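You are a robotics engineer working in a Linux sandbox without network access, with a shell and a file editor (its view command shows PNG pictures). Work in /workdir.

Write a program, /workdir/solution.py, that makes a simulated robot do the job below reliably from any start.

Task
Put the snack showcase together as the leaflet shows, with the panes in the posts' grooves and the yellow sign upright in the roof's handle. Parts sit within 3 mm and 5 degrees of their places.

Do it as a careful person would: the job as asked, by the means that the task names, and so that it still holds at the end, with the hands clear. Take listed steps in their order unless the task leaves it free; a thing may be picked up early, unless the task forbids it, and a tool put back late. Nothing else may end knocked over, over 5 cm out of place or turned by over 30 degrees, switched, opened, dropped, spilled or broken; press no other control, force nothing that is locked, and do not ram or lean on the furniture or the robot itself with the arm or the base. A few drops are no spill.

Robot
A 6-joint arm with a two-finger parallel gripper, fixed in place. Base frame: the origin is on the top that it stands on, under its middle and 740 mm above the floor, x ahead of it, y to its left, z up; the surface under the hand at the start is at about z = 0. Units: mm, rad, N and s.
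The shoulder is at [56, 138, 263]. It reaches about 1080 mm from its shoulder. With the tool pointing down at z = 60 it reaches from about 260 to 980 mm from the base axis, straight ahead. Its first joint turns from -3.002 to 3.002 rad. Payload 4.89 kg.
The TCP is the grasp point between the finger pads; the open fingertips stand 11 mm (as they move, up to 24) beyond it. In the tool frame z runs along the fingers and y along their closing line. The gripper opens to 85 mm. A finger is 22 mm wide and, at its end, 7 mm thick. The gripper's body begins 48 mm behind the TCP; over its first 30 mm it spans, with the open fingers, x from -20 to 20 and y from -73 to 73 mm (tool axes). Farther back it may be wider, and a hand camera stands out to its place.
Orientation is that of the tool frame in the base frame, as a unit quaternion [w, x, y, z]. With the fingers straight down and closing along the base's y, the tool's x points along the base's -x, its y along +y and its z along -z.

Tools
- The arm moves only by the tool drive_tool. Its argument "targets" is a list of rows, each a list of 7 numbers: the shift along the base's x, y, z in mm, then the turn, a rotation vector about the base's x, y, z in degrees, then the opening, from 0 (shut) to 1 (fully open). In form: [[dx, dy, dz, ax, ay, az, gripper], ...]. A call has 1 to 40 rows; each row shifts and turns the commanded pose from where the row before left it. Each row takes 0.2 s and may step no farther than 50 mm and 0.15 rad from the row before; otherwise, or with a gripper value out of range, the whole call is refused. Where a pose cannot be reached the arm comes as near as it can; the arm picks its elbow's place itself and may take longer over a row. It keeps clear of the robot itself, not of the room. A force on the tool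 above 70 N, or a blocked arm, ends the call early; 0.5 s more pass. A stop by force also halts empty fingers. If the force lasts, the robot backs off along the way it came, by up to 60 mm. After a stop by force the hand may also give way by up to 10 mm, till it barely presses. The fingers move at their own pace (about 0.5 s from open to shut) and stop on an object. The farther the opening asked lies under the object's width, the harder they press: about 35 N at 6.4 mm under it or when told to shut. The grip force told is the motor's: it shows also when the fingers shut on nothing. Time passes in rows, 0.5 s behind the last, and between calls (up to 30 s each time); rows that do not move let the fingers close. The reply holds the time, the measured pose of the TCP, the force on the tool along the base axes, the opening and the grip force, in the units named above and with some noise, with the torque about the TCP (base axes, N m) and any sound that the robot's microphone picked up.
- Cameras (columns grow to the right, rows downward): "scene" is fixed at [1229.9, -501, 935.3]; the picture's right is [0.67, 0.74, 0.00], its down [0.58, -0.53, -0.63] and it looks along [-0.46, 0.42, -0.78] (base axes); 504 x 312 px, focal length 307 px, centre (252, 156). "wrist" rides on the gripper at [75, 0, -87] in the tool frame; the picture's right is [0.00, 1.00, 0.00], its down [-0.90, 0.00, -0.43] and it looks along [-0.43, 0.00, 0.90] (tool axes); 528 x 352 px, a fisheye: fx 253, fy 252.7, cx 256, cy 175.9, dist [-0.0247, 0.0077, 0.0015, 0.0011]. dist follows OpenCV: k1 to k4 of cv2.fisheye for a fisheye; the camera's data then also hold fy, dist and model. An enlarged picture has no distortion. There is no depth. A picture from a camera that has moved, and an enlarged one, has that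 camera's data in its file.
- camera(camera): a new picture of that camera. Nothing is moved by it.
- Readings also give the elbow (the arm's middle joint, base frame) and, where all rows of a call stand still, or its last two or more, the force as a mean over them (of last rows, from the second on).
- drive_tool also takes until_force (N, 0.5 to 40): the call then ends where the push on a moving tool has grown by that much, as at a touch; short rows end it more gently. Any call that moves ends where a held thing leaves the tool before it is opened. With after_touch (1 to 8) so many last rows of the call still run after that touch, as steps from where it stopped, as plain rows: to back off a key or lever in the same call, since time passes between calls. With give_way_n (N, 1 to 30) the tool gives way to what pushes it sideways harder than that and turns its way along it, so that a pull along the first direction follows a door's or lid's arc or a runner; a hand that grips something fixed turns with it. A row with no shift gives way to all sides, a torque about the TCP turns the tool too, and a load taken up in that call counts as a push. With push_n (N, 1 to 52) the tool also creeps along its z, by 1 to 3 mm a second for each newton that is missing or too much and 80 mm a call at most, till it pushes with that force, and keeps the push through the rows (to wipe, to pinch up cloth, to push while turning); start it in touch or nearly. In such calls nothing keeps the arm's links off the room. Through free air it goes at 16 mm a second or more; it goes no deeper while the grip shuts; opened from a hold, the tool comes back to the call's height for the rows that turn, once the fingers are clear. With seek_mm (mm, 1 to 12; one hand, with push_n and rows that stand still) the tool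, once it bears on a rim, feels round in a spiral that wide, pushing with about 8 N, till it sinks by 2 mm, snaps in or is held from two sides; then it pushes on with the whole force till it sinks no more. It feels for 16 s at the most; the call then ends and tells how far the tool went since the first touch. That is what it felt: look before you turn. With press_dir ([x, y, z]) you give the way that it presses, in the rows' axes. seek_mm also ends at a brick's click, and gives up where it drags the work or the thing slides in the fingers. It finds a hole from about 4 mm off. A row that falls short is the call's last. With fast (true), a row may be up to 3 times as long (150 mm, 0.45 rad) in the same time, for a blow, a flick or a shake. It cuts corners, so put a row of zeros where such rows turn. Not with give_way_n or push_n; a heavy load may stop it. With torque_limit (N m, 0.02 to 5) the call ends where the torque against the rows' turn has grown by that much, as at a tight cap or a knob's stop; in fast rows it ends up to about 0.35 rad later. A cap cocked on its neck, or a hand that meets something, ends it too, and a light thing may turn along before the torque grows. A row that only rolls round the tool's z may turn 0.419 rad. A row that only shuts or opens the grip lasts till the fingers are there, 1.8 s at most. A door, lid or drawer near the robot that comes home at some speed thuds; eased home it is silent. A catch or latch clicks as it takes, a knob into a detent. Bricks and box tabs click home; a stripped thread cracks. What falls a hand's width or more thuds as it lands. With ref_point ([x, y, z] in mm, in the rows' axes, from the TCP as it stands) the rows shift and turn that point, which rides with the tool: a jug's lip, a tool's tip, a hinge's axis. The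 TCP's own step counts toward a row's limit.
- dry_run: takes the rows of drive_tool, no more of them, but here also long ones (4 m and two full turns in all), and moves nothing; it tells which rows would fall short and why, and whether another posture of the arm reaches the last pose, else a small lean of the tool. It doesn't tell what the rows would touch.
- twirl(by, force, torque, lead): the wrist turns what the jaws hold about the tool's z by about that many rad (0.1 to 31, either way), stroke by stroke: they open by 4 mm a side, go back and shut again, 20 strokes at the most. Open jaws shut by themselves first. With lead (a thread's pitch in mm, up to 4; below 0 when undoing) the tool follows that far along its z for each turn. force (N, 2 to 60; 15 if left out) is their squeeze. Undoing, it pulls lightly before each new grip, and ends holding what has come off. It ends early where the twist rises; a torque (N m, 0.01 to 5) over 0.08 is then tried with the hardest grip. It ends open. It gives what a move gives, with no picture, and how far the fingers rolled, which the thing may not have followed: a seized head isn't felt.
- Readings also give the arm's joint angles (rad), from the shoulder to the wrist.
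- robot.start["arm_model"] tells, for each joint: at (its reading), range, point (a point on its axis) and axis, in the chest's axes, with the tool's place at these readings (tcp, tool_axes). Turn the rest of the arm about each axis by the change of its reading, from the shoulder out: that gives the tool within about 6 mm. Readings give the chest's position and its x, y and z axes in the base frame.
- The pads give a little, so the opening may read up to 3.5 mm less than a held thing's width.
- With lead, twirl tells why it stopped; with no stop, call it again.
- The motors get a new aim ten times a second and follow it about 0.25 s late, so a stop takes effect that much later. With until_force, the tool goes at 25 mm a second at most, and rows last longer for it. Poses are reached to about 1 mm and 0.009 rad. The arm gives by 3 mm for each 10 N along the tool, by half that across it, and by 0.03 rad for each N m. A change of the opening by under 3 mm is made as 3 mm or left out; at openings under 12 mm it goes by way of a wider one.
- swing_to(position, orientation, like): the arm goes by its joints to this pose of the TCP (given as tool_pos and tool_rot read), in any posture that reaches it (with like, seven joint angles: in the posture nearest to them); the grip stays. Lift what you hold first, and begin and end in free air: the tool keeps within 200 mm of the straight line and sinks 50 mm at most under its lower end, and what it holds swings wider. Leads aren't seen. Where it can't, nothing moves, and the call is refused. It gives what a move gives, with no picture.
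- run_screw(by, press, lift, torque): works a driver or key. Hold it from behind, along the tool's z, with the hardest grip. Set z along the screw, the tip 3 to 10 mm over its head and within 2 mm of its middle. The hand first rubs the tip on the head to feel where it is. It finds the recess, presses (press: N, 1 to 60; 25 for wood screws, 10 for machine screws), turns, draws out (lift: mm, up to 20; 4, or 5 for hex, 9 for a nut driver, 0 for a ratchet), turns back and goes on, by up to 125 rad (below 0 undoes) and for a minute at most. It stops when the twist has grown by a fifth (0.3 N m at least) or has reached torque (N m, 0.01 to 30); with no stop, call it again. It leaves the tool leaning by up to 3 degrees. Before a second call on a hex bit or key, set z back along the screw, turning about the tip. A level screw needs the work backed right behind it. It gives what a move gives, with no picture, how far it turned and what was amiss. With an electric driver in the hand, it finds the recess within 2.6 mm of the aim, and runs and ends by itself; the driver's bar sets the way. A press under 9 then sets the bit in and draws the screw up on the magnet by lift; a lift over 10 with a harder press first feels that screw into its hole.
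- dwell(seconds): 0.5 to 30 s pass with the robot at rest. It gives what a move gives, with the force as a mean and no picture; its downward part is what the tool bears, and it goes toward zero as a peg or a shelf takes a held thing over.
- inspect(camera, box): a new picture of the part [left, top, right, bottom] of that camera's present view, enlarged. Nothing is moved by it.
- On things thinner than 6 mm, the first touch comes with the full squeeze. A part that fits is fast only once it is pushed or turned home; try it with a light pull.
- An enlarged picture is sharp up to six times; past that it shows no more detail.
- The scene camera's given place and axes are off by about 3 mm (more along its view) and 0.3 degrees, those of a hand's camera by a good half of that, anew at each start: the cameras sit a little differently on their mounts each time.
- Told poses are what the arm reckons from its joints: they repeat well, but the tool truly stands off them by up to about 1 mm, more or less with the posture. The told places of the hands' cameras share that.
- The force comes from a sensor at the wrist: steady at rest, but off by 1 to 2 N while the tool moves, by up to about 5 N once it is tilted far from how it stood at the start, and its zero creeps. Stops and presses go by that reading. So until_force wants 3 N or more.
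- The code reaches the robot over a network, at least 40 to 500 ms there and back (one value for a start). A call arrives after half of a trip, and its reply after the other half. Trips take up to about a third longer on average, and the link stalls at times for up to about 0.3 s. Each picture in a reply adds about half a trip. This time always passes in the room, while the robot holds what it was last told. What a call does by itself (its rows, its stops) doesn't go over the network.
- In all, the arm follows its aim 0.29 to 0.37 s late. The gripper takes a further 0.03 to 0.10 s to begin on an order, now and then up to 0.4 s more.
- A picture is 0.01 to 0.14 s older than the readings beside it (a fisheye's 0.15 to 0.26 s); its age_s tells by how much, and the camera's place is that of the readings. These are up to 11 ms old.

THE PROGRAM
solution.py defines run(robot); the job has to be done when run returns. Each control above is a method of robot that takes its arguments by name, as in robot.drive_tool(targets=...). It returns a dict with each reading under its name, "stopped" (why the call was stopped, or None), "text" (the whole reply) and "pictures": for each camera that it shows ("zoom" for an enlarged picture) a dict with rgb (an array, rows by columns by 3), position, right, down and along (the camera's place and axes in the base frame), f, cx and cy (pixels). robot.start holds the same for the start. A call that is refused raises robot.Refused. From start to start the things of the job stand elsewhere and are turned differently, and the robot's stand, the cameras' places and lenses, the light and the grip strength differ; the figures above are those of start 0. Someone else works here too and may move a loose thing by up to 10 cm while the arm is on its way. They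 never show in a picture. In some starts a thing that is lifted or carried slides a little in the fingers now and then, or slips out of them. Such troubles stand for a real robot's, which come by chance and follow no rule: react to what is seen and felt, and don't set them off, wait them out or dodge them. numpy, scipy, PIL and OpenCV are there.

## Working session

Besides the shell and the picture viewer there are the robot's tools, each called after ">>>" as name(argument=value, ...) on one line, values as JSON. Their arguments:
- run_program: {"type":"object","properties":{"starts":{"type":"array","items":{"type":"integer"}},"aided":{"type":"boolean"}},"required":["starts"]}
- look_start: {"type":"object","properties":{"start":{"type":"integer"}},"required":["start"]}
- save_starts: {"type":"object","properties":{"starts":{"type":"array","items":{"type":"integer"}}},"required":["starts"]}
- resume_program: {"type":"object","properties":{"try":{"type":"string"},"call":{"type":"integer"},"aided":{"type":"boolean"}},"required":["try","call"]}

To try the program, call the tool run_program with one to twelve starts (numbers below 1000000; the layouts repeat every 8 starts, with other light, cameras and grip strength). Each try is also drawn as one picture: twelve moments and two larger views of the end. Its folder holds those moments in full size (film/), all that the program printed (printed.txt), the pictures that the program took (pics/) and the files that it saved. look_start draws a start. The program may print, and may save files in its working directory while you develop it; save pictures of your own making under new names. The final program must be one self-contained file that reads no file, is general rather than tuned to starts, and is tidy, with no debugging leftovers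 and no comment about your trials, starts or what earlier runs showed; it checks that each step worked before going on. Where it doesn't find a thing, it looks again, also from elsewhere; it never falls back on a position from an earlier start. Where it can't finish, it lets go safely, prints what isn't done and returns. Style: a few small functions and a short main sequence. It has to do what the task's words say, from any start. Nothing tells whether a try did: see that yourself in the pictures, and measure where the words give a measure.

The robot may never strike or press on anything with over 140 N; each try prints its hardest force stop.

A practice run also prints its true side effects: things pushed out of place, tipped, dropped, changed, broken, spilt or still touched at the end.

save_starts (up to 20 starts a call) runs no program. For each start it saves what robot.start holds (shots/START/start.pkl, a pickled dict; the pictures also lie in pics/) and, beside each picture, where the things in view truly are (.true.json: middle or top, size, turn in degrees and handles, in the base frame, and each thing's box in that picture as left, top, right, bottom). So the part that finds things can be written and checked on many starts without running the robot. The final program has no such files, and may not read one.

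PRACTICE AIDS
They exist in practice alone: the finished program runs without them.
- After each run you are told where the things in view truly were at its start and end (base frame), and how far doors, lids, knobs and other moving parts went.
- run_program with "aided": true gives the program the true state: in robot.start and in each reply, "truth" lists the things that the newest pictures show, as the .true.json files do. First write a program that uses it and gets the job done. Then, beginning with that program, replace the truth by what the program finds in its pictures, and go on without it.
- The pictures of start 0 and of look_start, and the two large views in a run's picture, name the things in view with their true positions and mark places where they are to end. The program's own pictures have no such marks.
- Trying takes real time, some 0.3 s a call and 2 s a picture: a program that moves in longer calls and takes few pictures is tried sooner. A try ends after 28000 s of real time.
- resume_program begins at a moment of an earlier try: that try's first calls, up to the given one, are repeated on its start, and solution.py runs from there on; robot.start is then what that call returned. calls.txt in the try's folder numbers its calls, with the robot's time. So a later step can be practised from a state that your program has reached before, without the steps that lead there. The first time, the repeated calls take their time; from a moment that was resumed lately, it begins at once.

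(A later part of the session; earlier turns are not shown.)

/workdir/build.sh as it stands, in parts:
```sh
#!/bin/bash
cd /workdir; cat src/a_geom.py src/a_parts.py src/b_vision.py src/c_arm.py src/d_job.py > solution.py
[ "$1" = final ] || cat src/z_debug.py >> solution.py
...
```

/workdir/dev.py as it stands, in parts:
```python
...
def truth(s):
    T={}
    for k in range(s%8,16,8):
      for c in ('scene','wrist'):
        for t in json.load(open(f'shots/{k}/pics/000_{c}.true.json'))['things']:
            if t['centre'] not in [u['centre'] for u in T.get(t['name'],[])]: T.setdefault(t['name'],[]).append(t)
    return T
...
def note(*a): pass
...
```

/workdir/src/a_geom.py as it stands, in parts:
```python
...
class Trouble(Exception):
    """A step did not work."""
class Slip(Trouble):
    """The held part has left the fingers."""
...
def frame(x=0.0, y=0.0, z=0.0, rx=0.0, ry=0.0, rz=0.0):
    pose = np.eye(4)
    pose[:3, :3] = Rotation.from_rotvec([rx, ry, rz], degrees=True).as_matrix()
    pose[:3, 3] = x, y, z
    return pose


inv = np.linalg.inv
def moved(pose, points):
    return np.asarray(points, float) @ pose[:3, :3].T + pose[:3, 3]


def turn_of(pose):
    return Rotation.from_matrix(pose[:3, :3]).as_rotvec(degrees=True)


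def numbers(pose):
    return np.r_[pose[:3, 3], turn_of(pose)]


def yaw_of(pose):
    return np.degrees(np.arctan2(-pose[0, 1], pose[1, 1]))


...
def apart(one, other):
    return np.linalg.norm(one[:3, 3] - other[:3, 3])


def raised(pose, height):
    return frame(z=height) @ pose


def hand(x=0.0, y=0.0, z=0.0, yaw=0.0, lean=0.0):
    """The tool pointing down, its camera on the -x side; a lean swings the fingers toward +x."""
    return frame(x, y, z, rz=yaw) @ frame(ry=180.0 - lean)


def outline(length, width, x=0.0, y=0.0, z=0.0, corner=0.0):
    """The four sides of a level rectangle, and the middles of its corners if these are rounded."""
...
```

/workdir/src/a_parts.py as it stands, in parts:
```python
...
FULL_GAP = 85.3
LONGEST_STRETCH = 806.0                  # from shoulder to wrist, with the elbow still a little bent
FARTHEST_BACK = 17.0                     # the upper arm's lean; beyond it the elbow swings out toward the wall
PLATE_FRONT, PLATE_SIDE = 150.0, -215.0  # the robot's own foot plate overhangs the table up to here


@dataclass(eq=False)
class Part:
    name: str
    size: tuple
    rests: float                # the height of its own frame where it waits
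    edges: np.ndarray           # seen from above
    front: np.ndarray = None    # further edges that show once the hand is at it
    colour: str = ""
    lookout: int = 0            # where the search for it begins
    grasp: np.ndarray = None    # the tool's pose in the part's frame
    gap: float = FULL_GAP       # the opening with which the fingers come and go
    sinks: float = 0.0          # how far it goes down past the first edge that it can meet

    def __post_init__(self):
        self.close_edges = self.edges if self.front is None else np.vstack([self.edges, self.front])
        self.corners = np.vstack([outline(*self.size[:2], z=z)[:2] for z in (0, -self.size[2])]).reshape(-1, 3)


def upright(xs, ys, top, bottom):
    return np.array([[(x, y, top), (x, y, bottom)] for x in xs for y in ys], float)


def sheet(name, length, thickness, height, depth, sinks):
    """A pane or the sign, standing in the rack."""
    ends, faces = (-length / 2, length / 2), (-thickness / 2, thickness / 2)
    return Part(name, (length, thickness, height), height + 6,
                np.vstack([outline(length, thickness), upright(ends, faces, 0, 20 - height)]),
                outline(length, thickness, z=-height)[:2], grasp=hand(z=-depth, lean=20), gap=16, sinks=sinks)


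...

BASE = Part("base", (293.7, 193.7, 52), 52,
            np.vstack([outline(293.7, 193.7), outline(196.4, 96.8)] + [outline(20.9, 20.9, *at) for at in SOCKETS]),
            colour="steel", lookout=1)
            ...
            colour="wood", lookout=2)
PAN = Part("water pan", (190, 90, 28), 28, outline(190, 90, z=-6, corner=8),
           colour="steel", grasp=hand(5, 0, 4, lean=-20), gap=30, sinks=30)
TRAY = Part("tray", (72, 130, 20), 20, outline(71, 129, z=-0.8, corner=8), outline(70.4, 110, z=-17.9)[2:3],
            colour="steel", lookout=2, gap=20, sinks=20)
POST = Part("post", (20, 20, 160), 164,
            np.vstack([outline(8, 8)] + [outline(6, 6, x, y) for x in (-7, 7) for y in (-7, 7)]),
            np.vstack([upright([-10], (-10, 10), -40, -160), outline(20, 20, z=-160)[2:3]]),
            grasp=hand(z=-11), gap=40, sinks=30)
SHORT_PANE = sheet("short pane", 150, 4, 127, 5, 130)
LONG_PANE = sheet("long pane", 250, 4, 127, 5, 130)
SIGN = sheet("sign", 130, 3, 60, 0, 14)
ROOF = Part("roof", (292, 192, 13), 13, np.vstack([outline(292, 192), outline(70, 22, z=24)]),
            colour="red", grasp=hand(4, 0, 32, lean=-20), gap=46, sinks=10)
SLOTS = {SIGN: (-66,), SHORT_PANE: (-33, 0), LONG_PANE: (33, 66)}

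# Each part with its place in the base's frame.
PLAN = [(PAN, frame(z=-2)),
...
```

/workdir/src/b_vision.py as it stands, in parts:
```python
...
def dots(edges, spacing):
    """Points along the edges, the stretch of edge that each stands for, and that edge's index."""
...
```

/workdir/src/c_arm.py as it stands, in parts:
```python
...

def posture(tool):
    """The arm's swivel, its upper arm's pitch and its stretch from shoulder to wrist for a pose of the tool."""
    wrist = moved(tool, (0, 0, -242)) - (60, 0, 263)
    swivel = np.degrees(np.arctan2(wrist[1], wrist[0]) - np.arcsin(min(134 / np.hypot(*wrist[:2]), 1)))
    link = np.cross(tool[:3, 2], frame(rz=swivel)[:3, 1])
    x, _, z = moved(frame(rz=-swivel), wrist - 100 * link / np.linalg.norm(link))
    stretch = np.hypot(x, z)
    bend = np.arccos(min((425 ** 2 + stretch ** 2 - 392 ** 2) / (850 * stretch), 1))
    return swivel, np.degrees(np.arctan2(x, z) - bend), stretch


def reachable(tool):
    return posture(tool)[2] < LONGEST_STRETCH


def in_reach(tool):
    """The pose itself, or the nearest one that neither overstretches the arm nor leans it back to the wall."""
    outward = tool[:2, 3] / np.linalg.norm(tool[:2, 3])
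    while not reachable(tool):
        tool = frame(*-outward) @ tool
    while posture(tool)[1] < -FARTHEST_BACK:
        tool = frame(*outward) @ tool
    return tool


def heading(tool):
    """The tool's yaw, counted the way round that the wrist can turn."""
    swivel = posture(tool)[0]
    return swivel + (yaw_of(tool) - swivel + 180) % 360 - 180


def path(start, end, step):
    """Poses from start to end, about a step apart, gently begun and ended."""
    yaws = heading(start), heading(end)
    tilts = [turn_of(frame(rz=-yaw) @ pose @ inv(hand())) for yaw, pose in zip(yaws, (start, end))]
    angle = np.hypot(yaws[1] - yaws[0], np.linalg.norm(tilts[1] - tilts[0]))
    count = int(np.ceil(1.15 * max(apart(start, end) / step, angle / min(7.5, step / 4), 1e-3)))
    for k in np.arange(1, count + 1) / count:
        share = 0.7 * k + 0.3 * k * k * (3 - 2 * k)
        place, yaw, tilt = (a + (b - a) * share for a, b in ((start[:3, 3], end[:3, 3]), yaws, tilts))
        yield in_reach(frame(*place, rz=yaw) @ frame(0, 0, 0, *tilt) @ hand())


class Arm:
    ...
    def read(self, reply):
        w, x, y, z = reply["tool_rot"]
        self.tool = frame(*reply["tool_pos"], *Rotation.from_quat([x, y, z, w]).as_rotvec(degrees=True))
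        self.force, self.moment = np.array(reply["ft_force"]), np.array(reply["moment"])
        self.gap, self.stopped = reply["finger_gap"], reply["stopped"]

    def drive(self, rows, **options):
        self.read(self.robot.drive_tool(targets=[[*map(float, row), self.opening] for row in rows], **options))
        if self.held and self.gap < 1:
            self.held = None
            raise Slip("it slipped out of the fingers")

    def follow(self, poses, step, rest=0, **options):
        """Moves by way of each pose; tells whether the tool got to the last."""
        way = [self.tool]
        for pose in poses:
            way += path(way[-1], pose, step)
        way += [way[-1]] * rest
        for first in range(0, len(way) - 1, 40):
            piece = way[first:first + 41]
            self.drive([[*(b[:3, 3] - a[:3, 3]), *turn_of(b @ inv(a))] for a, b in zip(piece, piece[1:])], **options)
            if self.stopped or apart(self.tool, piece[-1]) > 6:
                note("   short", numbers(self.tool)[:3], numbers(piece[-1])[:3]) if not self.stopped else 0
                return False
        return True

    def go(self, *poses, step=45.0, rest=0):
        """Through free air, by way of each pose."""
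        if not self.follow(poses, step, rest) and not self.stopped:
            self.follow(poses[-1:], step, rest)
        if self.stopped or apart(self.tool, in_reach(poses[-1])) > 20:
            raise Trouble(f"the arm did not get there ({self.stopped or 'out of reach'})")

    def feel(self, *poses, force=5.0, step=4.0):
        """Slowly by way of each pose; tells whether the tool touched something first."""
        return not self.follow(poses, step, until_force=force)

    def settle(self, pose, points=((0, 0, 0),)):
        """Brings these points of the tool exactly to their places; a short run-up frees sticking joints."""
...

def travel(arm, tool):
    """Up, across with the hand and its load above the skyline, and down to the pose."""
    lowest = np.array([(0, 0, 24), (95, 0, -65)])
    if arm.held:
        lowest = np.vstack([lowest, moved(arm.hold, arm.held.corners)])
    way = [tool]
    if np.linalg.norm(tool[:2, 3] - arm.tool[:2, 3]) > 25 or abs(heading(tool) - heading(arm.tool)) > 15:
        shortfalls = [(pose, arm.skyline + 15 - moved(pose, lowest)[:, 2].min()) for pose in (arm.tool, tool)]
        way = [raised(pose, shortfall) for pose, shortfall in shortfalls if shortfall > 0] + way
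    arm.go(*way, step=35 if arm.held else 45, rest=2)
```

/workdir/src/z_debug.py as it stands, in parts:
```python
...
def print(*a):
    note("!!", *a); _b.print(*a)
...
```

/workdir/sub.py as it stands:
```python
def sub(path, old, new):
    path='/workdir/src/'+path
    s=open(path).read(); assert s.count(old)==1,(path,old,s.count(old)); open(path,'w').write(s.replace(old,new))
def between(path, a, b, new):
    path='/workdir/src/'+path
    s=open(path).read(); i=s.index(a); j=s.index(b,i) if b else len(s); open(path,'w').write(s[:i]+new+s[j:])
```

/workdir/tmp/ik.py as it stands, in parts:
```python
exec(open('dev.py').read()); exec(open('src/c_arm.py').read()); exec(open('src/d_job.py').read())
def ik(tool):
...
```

View /workdir/tmp/m.png

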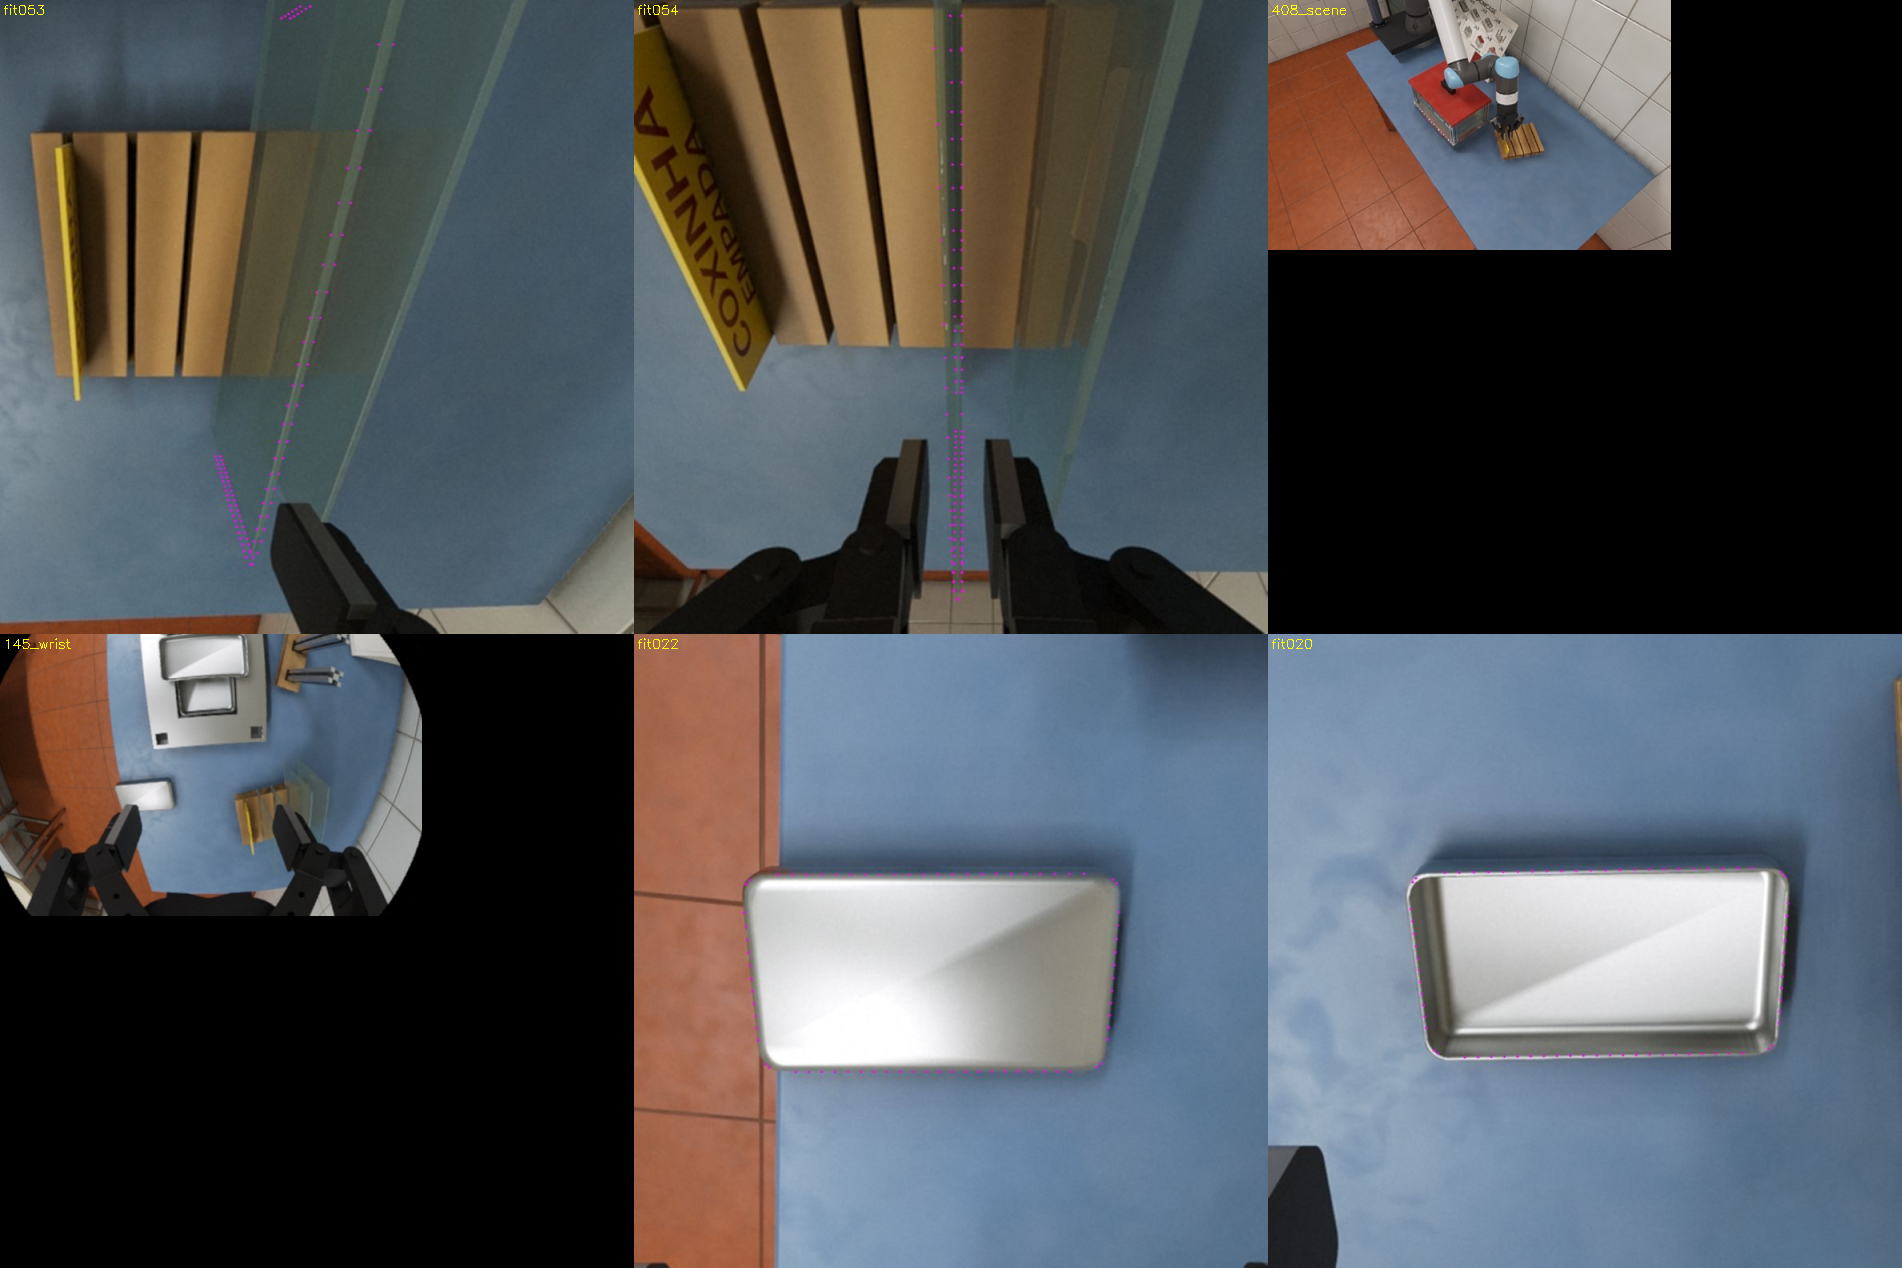

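```bash
cd /workdir && for d in runs/017_start{21,23,26,28,29,30,31} runs/018_start{34,37,43}; do echo "== ${d: -2}"; grep -B6 "it slipped" $d/log.txt | grep -E "grab|hold|reply|slipped" | sed -e 's/  */ /g' -e 's/tool_rot.*stopped in/stopped in/' | cut -c1-170 | grep -v "!!"; done; grep -h -o "stopped in row [0-9]*: the held thing left.*" runs/018_start{34,37,43}/log.txt | cut -c1-200
```

```text
== 21
[272:460] grab short pane 4.1 [-1. -0.4 0.1]
[274:463] reply: t: 463.4 | tool_pos: [937.4, -19.4, 273.8] | stopped in row 5: the held thing left the tool; the commanded pose is now the measured one
== 23
[55:109] grab tray 2.8 [0.4 0.7 0.8]
[57:112] reply: t: 111.7 | tool_pos: [819.2, -237.9, 166.9] | stopped in row 4: the held thing left the tool; the commanded pose is now the measured one
== 26
[56:118] grab tray 2.8 [0. 0.2 0. ]
[58:121] reply: t: 121.4 | tool_pos: [826.0, -304.5, 182.5] | stopped in row 5: the held thing left the tool; the commanded pose is now the measured one
== 28
[29:54] grab water pan 2.8 [-0.1 -1.6 0.5]
[31:56] reply: t: 56.4 | tool_pos: [303.8, -34.8, 175.0] | stopped in row 5: the held thing left the tool; the commanded pose is now the measured one
== 29
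[53:101] grab tray 2.7 [ 0.3 -0.4 0.7]
[57:107] hold tray [-0.34 -0.15 7.4 0.79 0.21 -0.22] 0.91 [-0.2 -0.2 -0.5] [-0.01 -0.02 0. ]
[64:120] reply: t: 120.1 | tool_pos: [609.7, -215.1, 90.1] | stopped in row 9: the held thing left the tool; the commanded pose is now the measured one
== 30
[79:136] grab tray 2.9 [ 0.3 -1. 0.3]
[80:137] reply: t: 137.0 | tool_pos: [919.4, -358.3, 63.2] | stopped in row 3: the held thing left the tool; the commanded pose is now the measured one
== 31
[28:50] grab water pan 2.7 [ 0.6 -0.4 0.7]
[30:56] reply: t: 56.4 | tool_pos: [371.3, -64.1, 247.5] | stopped in row 8: the held thing left the tool; the commanded pose is now the measured one
== 34
[54:101] grab tray 3.0 [ 0.2 -0.3 0.2]
[56:104] reply: t: 103.7 | tool_pos: [827.2, -306.8, 159.8] | stopped in row 4: the held thing left the tool; the commanded pose is now the measured one
== 37
[113:192] grab tray 2.9 [ 0.2 -0.5 2. ]
[115:196] reply: t: 196.5 | tool_pos: [706.5, -211.5, 230.4] | stopped in row 16: the held thing left the tool; the commanded pose is now the measured one
== 43
[155:257] hold post [-0.27 0.1 0.1 -0.2 0.48 0.19] 0.62
[155:257] hold post [-1.37 0.06 23.01 -0.31 1.2 0.09] 0.71
[155:257] hold post [-4.09 -0.04 19.53 -0.38 3.05 -0.03] 0.7
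[156:260] reply: t: 259.6 | tool_pos: [743.7, 12.3, 209.0] | stopped in row 4: the held thing left the tool; the commanded pose is now the measured one
stopped in row 4: the held thing left the tool; the commanded pose is now the measured one
stopped in row 4: the held thing left the tool; th
stopped in row 16: the held thing left the tool; the commanded pose is now the measured one
stopped in row 16: the held thing left the tool; t
stopped in row 4: the held thing left the tool; the commanded pose is now the measured one
stopped in row 4: the held thing left the tool; th
```

```bash
cd /workdir
cat > tmp/el.py <<'EOF'
exec(open('dev.py').read())
def ey(t):
    s,p,_=posture(t); s,p=np.radians([s,p]); return 425*np.sin(p)*np.sin(s)+138*np.cos(s)
for s in range(8):
    T=truth(s)
    def P(n,z):
        t=T[n][0]; return frame(*t['centre'][:2],z,rz=(t['yaw_deg'] if 'yaw_deg' in t else t['turn']+90)%180-90 if 0 else ((t.get('yaw_deg',t.get('turn_deg',t.get('turn',0)))+90)%180-90))
    if s==0: print(T['showcase roof'][0], list(T))
    base=P('showcase base',52)
    out=[f'{s} base {base[:2,3]} {yaw_of(base):.0f}']
    for part,n in ((ROOF,'showcase roof'),(PAN,'water pan')):
        pose=P(n,part.rests)
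        x,y,_=moved(pose,part.corners).T
        free=frame(PLATE_FRONT+15,pose[1,3],20)@frame(ry=-28 if part is ROOF else 0)@frame(part.size[0]/2,0,part.size[2])
        under=x.min()<162 and y.max()>-227
        way=[pose,free,raised(free,100),raised(free,177)] if under else [pose,raised(pose,200)]
        out.append(f'{part.name} {pose[:2,3]} {yaw_of(pose):.0f} xmin {x.min():.0f} ymax {y.max():.0f} ey {[int(ey(w@part.grasp)) for w in way]} p {[int(posture(w@part.grasp)[1]) for w in way]}')
    print('\n   '.join(out))
EOF
python3 tmp/el.py; grep -h -A1 "short \[" runs/018_start{32,40}/log.txt | cut -c1-160; grep -h "reply" runs/017_start28/log.txt | tail -1 | cut -c1-620
```

```text
{'name': 'showcase roof', 'centre': [271.0, -141.0, 20.0], 'size': [292.0, 192.0, 40.0], 'yaw': -6.0, 'tilt': 0, 'foot_top_z': [0.0, 40.0], 'box': [129, 91, 199, 151]} ['showcase base', 'water pan', 'snack tray', 'corner post', 'short pane', 'long pane', 'showcase roof', 'snack sign', 'post block']
0 base [ 602. -119.] -0
   roof [ 271. -141.] -0 xmin 125 ymax -45 ey [10, 219, 316, 330] p [14, -26, -42, -45]
   water pan [397.  60.] -0 xmin 302 ymax 105 ey [107, 140] p [22, -3]
1 base [ 599. -116.] -0
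   roof [ 261. -189.] -0 xmin 115 ymax -93 ey [-21, 150, 261, 286] p [16, -16, -33, -38]
   water pan [268.  -2.] -0 xmin 173 ymax 43 ey [76, 211] p [13, -27]
2 base [ 600. -129.] -0
   roof [ 271. -184.] -0 xmin 125 ymax -88 ey [-16, 157, 267, 291] p [16, -17, -34, -38]
   water pan [262. -13.] -0 xmin 167 ymax 32 ey [69, 220] p [13, -28]
3 base [613. -68.] -0
   roof [ 254. -162.] -0 xmin 108 ymax -66 ey [-6, 188, 293, 312] p [14, -21, -38, -42]
   water pan [319.  50.] -0 xmin 224 ymax 95 ey [103, 163] p [16, -16]
4 base [ 592. -176.] -0
   roof [ 254. -238.] -0 xmin 108 ymax -142 ey [-53, 88, 202, 236] p [18, -8, -24, -30]
   water pan [298. -34.] -0 xmin 203 ymax 11 ey [60, 194] p [15, -20]
5 base [ 605. -151.] -0
   roof [ 243. -205.] -0 xmin 97 ymax -109 ey [-36, 129, 242, 270] p [16, -13, -30, -35]
   water pan [283. -17.] -0 xmin 188 ymax 28 ey [69, 203] p [14, -23]
6 base [ 604. -165.] -0
   roof [ 283. -220.] -0 xmin 137 ymax -124 ey [-36, 110, 224, 255] p [18, -11, -28, -33]
   water pan [295. -12.] -0 xmin 200 ymax 33 ey [72, 192] p [15, -21]
7 base [ 596. -165.] -0
   roof [ 266. -212.] -0 xmin 120 ymax -116 ey [-34, 120, 233, 263] p [17, -12, -29, -34]
   water pan [247. -17.] -0 xmin 152 ymax 28 ey [65, 92, 188, 222] p [12, 6, -18, -28]
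[337:580]    short [ 277.5 -141.3  110.2] [ 371.87 -189.33  230.37]
[341:586]   fit62 n=8 [ 606.15 -119.62  256.78] -2.33 d [ 0.23  0.1  -0.12  0.04  0.12  0.07] sup 1.00
--
[327:663]    short [ 276.6 -141.1  111.3] [ 371.27 -189.33  229.98]
[331:670]   fit62 n=8 [ 607.   -119.94  255.74] -2.67 d [ 0.18  0.03  0.25 -0.04  0.12  0.12] sup 0.93
[38:63]    reply: t: 62.9 | tool_pos: [303.9, -34.2, 250.5] | tool_rot: [-0.095, 0.056, 0.994, 0.005] | ft_force: [1.9, -0.4, -2.6] | moment: [-0.01, 0.27, 0.03] | finger_gap: 85.2 | gripper_force: 0.0 | joint angles: [-0.613, -0.517, 0.0, 2.419, 1.735, 1.662, -0.49] | elbow: [-107.9, 127.2, 632.9] | joints allow a turn about the tool's z of: [3.491, -2.443] | the upper arm leant on something, up to 153 N | chest position: [-0.1, -0.0, 263.1] | chest axes: [[1.0, 0.0, -0.0001], [0.0, 1.0, 0.0001], [0.0001, -0.0001, 1.0]] | hardest press of base, trunk or arm so far: 153 N | stops so far: 1 | stopped in row 5: the
```

```bash
cd /workdir && python3 - <<'EOF'
import re,glob,numpy as np,collections
np.set_printoptions(precision=2,suppress=True,linewidth=200)
for key in ('placed','lower'):
  D=collections.defaultdict(list)
  for f in sorted(glob.glob('runs/018_start*/log.txt')):
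    for m in re.finditer(key+r' ([a-z ]+?) (?:True |False )?\[(.*?)\] ?([\d.]*)',open(f).read()):
        D[m[1]].append([*map(float,m[2].split()),float(m[3] or 0),int(f[14:16])])
  for k,v in D.items():
    v=np.array(v)
    if key=='lower': v=v[v[:,2]<25]; print(key,k,len(v),'z',np.percentile(v[:,2],[0,10,50,90,100])); continue
    print(k,len(v),'\n  min',v.min(0)[:7],'\n  med',np.median(v,0)[:7],'\n  max',v.max(0)[:7])
    if k in('sign','roof'): print(v)
    if k=='tray': print(v[(np.abs(v[:,:2]).max(1)>1.5)|(v[:,2]>1.5)|(np.abs(v[:,3:6]).max(1)>1.2)|(v[:,6]<.75)])
EOF
```

```text
water pan 9 
  min [-0.72 -0.65  1.74 -0.02 -0.18 -0.26  0.95] 
  med [-0.01 -0.17  2.06  0.09  0.01  0.02  1.  ] 
  max [1.31 0.32 2.6  0.3  0.21 0.35 1.  ]
tray 26 
  min [-0.69 -1.26 -1.1  -1.57 -3.4  -1.    0.82] 
  med [ 0.38 -0.57  0.25 -0.34  0.18 -0.24  0.94] 
  max [1.3  1.03 2.08 1.73 0.85 0.12 0.97]
[[ 0.33 -0.01  0.58 -0.69 -2.52 -0.21  0.95 32.  ]
 [ 1.25 -0.97  0.08 -0.86 -2.32 -0.24  0.89 33.  ]
 [ 0.46 -0.42 -0.15 -1.15 -3.4  -1.    0.82 34.  ]
 [ 0.46 -0.79  0.38 -0.25 -2.65 -0.12  0.89 35.  ]
 [ 0.12 -0.73  0.34 -0.68 -2.99 -0.57  0.95 37.  ]
 [ 0.08  0.16 -0.03 -0.07 -2.53 -0.51  0.87 38.  ]
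 [ 1.3  -0.99  0.73 -0.52 -2.46 -0.38  0.97 40.  ]
 [ 1.15 -0.97  0.51  1.73  0.58  0.12  0.91 40.  ]
 [-0.69 -0.26  2.08 -1.57 -0.76 -0.81  0.95 41.  ]
 [ 0.94 -0.78  0.27 -0.43 -2.81 -0.03  0.93 43.  ]]
post 28 
  min [-1.37 -0.83  0.82 -0.   -0.   -0.36  0.95] 
  med [-0.59 -0.02  1.41  0.    0.   -0.01  0.97] 
  max [-0.12  0.6   1.69 -0.   -0.    0.31  1.  ]
short pane 13 
  min [-0.    0.13 -0.77 -0.87 -0.29 -0.29  0.49] 
  med [ 0.    3.38 -0.2   0.02 -0.03 -0.14  0.6 ] 
  max [-0.    4.93  1.11  0.39  0.32  0.16  0.69]
long pane 8 
  min [ 0.   -0.44 -0.97 -0.96 -0.34 -0.26  0.66] 
  med [ 0.    0.38  0.19 -0.39 -0.12 -0.12  0.75] 
  max [0.   0.91 0.63 0.53 0.63 0.14 0.83]
roof 4 
  min [ 0.02 -5.37 -0.37 -0.06 -0.15  0.    0.82] 
  med [ 1.25 -1.85  0.1   0.14  0.04  0.45  0.87] 
  max [ 5.35 -0.04  1.23  0.6   0.16  1.38  0.93]
[[ 2.33 -5.37  0.04  0.3  -0.15  1.38  0.87 32.  ]
 [ 0.02 -0.04  0.16 -0.01  0.16  0.03  0.87 38.  ]
 [ 5.35 -3.18 -0.37  0.6  -0.04  0.87  0.82 40.  ]
 [ 0.16 -0.51  1.23 -0.06  0.12  0.    0.93 41.  ]]
sign 3 
  min [-2.4  -3.97  0.17  0.09 -0.22  0.11  0.82] 
  med [-0.07 -2.96  0.45  0.42 -0.15  0.71  0.82] 
  max [ 1.15  0.01  0.5   0.47 -0.01  1.05  0.82]
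[[-2.4  -3.97  0.17  0.42 -0.22  1.05  0.82 32.  ]
 [-0.07 -2.96  0.45  0.47 -0.15  0.71  0.82 40.  ]
 [ 1.15  0.01  0.5   0.09 -0.01  0.11  0.82 41.  ]]
lower water pan 9 z [-0.71 -0.56 -0.32 -0.14  0.34]
lower tray 26 z [-0.29 -0.11  0.17  0.43  0.58]
lower post 28 z [0.22 0.32 0.53 2.09 2.83]
lower short pane 13 z [-0.15 -0.13  0.11  0.5   5.28]
lower long pane 8 z [-0.15 -0.1   0.07  0.23  0.29]
lower roof 8 z [-0.42 -0.1   8.12  8.92  8.98]
lower sign 5 z [-0.04  5.58 14.   14.26 14.3 ]
```

```bash
cd /workdir && cp -r src src_v018 && cat > tmp/ed1.py <<'EOF'
import sys; sys.path.insert(0,'/workdir')
from sub import *
sub('a_parts.py','''FARTHEST_BACK = 17.0                     # the upper arm's lean; beyond it the elbow swings out toward the wall
''','''ELBOW_ROOM = 190.0                       # how far the elbow may swing out toward the wall on the left
''')
between('a_parts.py','@dataclass(eq=False)','def upright','''@dataclass(eq=False)
class Part:
    name: str
    size: tuple
    rests: float                # the height of its own frame where it waits
    edges: np.ndarray           # seen from above
    front: np.ndarray = None    # further edges that show once the hand is at it
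    spacing: float = 4.0        # of the points at which the edges are checked from close by
    colour: str = ""
    lookout: int = 0            # where the search for it begins
    turns: tuple = (0, 180)     # about its z, after which it is the same
    grasps: tuple = ()          # poses of the tool in the part's frame
    gap: float = FULL_GAP       # the opening with which the fingers come and go
    sinks: float = 0.0          # how far it goes down past the first edge that it can meet

    def __post_init__(self):
        self.close_edges = self.edges if self.front is None else np.vstack([self.edges, self.front])
        self.corners = np.vstack([outline(*self.size[:2], z=z)[:2] for z in (0, -self.size[2])]).reshape(-1, 3)

    def same_poses(self, pose):
        return [pose @ frame(rz=turn) for turn in self.turns]


''')
between('a_parts.py','def sheet(','SOCKETS','''def pane(name, length):
    return Part(name, (length, 4, 127), 133, outline(length, 4)[:2],
                grasps=(hand(z=-15, lean=15), hand(-30, z=-5, lean=22)), gap=16, sinks=130)


''')
sub('a_parts.py','''
BASE = Part(''','''HAND = np.vstack([outline(40, 146, z=-48), outline(30, 50, 80, z=-65), outline(80, 80, z=-120), outline(90, 90, z=-200)])

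BASE = Part(''')
between('a_parts.py','PAN = Part(','SLOTS =','''PAN = Part("water pan", (190, 90, 28), 28, outline(190, 90, z=-6, corner=8),
           colour="steel", grasps=(hand(5, 0, 4, lean=-20),), gap=30, sinks=30)
TRAY = Part("tray", (72, 130, 20), 20, outline(71, 129, z=-0.8, corner=8), outline(70.4, 110, z=-17.9)[2:3],
            colour="steel", lookout=2, gap=20, sinks=5,
            grasps=tuple(hand(0, y, z, lean=lean) for z, lean in ((11, 0), (13.5, 20)) for y in (-64.3, 64.3)))
POST = Part("post", (20, 20, 160), 164,
            np.vstack([outline(8, 8)] + [outline(6, 6, x, y) for x in (-7, 7) for y in (-7, 7)]),
            np.vstack([upright([-10], (-10, 10), -40, -160), outline(20, 20, z=-160)[2:3]]),
            spacing=1.5, turns=(0, 90, -90, 180), grasps=(hand(z=-22),), gap=40, sinks=30)
SHORT_PANE, LONG_PANE = PANES = pane("short pane", 150), pane("long pane", 250)
SIGN = Part("sign", (130, 3, 60), 66, np.vstack([outline(130, 3), upright((-65, 65), (-1.5, 1.5), 0, -40)]),
            outline(130, 3, z=-60)[2:3], spacing=0.25, turns=(0,),
            grasps=(hand(15, z=-8), hand(z=-3, lean=20)), gap=16, sinks=14)
ROOF = Part("roof", (292, 192, 13), 13, np.vstack([outline(292, 192), outline(70, 22, z=24)]),
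            colour="red", grasps=(hand(4, 0, 29, lean=-20),), gap=46, sinks=8)
''')

between('c_arm.py','def posture','def heading','''def posture(tool):
    """The arm's swivel, its elbow's y and its stretch from shoulder to wrist for a pose of the tool."""
    wrist = moved(tool, (0, 0, -242)) - (60, 0, 263)
    swivel = np.degrees(np.arctan2(wrist[1], wrist[0]) - np.arcsin(min(134 / np.hypot(*wrist[:2]), 1)))
    link = np.cross(tool[:3, 2], frame(rz=swivel)[:3, 1])
    x, _, z = moved(frame(rz=-swivel), wrist - 100 * link / np.linalg.norm(link))
    stretch = np.hypot(x, z)
    pitch = np.arctan2(x, z) - np.arccos(min((425 ** 2 + stretch ** 2 - 392 ** 2) / (850 * stretch), 1))
    return swivel, moved(frame(rz=swivel), (425 * min(np.sin(pitch), 0), 138, 0))[1], stretch


def reachable(tool):
    swivel, elbow, stretch = posture(tool)
    return stretch < LONGEST_STRETCH and elbow < ELBOW_ROOM and abs(heading(tool) - swivel) < 172


def in_reach(tool):
    """The pose itself, or the nearest one that neither overstretches the arm nor swings its elbow to the wall."""
    outward = tool[:2, 3] / np.linalg.norm(tool[:2, 3])
    while posture(tool)[2] > LONGEST_STRETCH:
        tool = frame(*-outward) @ tool
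    while posture(tool)[1] > ELBOW_ROOM:
        tool = frame(*outward) @ tool
    return tool


''')
between('c_arm.py','    def drive','    def feel','''    def drive(self, rows, **options):
        try:
            self.read(self.robot.drive_tool(targets=[[*map(float, row), self.opening] for row in rows], **options))
        except self.robot.Refused as refusal:
            raise Trouble(f"the move was refused ({refusal})")
        if self.held and self.gap < 1:
            self.held = None
            raise Slip("it slipped out of the fingers")

    def follow(self, poses, step, rest=0, **options):
        """Moves by way of each pose; tells whether the tool got to the last."""
        way = [self.tool]
        for pose in poses:
            for stop in path(way[-1], pose, step):
                way += [stop] if apart(way[-1], stop) < 49 else path(way[-1], stop, 20)
        way += [way[-1]] * rest
        for first in range(0, len(way) - 1, 40):
            piece = way[first:first + 41]
            self.drive([[*(b[:3, 3] - a[:3, 3]), *turn_of(b @ inv(a))] for a, b in zip(piece, piece[1:])], **options)
            if self.stopped or apart(self.tool, piece[-1]) > 6:
                note("   short", numbers(self.tool)[:3], numbers(piece[-1])[:3]) if not self.stopped else 0
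                return False
        return True

    def go(self, *poses, step=45.0, rest=0):
        """Through free air, by way of each pose."""
        if not self.follow(poses, step, rest) and not self.stopped and apart(self.tool, in_reach(poses[-1])) < 40:
            self.follow(poses[-1:], step, rest)
        if self.stopped or apart(self.tool, in_reach(poses[-1])) > 20:
            raise Trouble(f"the arm did not get there ({self.stopped or 'out of reach'})")

''')
between('c_arm.py','def travel',None,'''def bulk(arm):
    """Points on the hand and its load, in the tool's frame."""
    load = [moved(arm.hold, outline(*arm.held.size[:2], z=-arm.held.size[2]))] if arm.held else []
    return dots(np.vstack([HAND, outline(22, 22, z=24), *load]), 15)[0]


def overhead(arm, tool, skyline):
    """The pose, raised if need be till the hand and its load are above the skyline."""
    return raised(tool, max(skyline + 15 - moved(tool, bulk(arm))[:, 2].min(), 0))


def travel(arm, tool, skyline=None):
    """Up, across above the skyline, and down to the pose."""
    way = []
    if np.linalg.norm(tool[:2, 3] - arm.tool[:2, 3]) > 25 or abs(heading(tool) - heading(arm.tool)) > 15:
        way = [overhead(arm, pose, skyline or arm.skyline) for pose in (arm.tool, tool)]
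    arm.go(*way, tool, step=35 if arm.held else 45, rest=2)


''')
sub('c_arm.py','''    count = int(np.ceil(1.15 * max(apart(start, end) / step, angle / min(7.5, step / 4), 1e-3)))
''','''    count = int(np.ceil(1.15 * max(apart(start, end) / step, angle / min(7.5, step / 4)) - 1e-3))
''')
EOF
python3 tmp/ed1.py && sed -n '/^def path/,/^class/p' src/c_arm.py | head -14
```

```text
def path(start, end, step):
    """Poses from start to end, about a step apart, gently begun and ended."""
    yaws = heading(start), heading(end)
    tilts = [turn_of(frame(rz=-yaw) @ pose @ inv(hand())) for yaw, pose in zip(yaws, (start, end))]
    angle = np.hypot(yaws[1] - yaws[0], np.linalg.norm(tilts[1] - tilts[0]))
    count = int(np.ceil(1.15 * max(apart(start, end) / step, angle / min(7.5, step / 4)) - 1e-3))
    for k in np.arange(1, count + 1) / count:
        share = 0.7 * k + 0.3 * k * k * (3 - 2 * k)
        place, yaw, tilt = (a + (b - a) * share for a, b in ((start[:3, 3], end[:3, 3]), yaws, tilts))
        yield in_reach(frame(*place, rz=yaw) @ frame(0, 0, 0, *tilt) @ hand())


class Arm:
```

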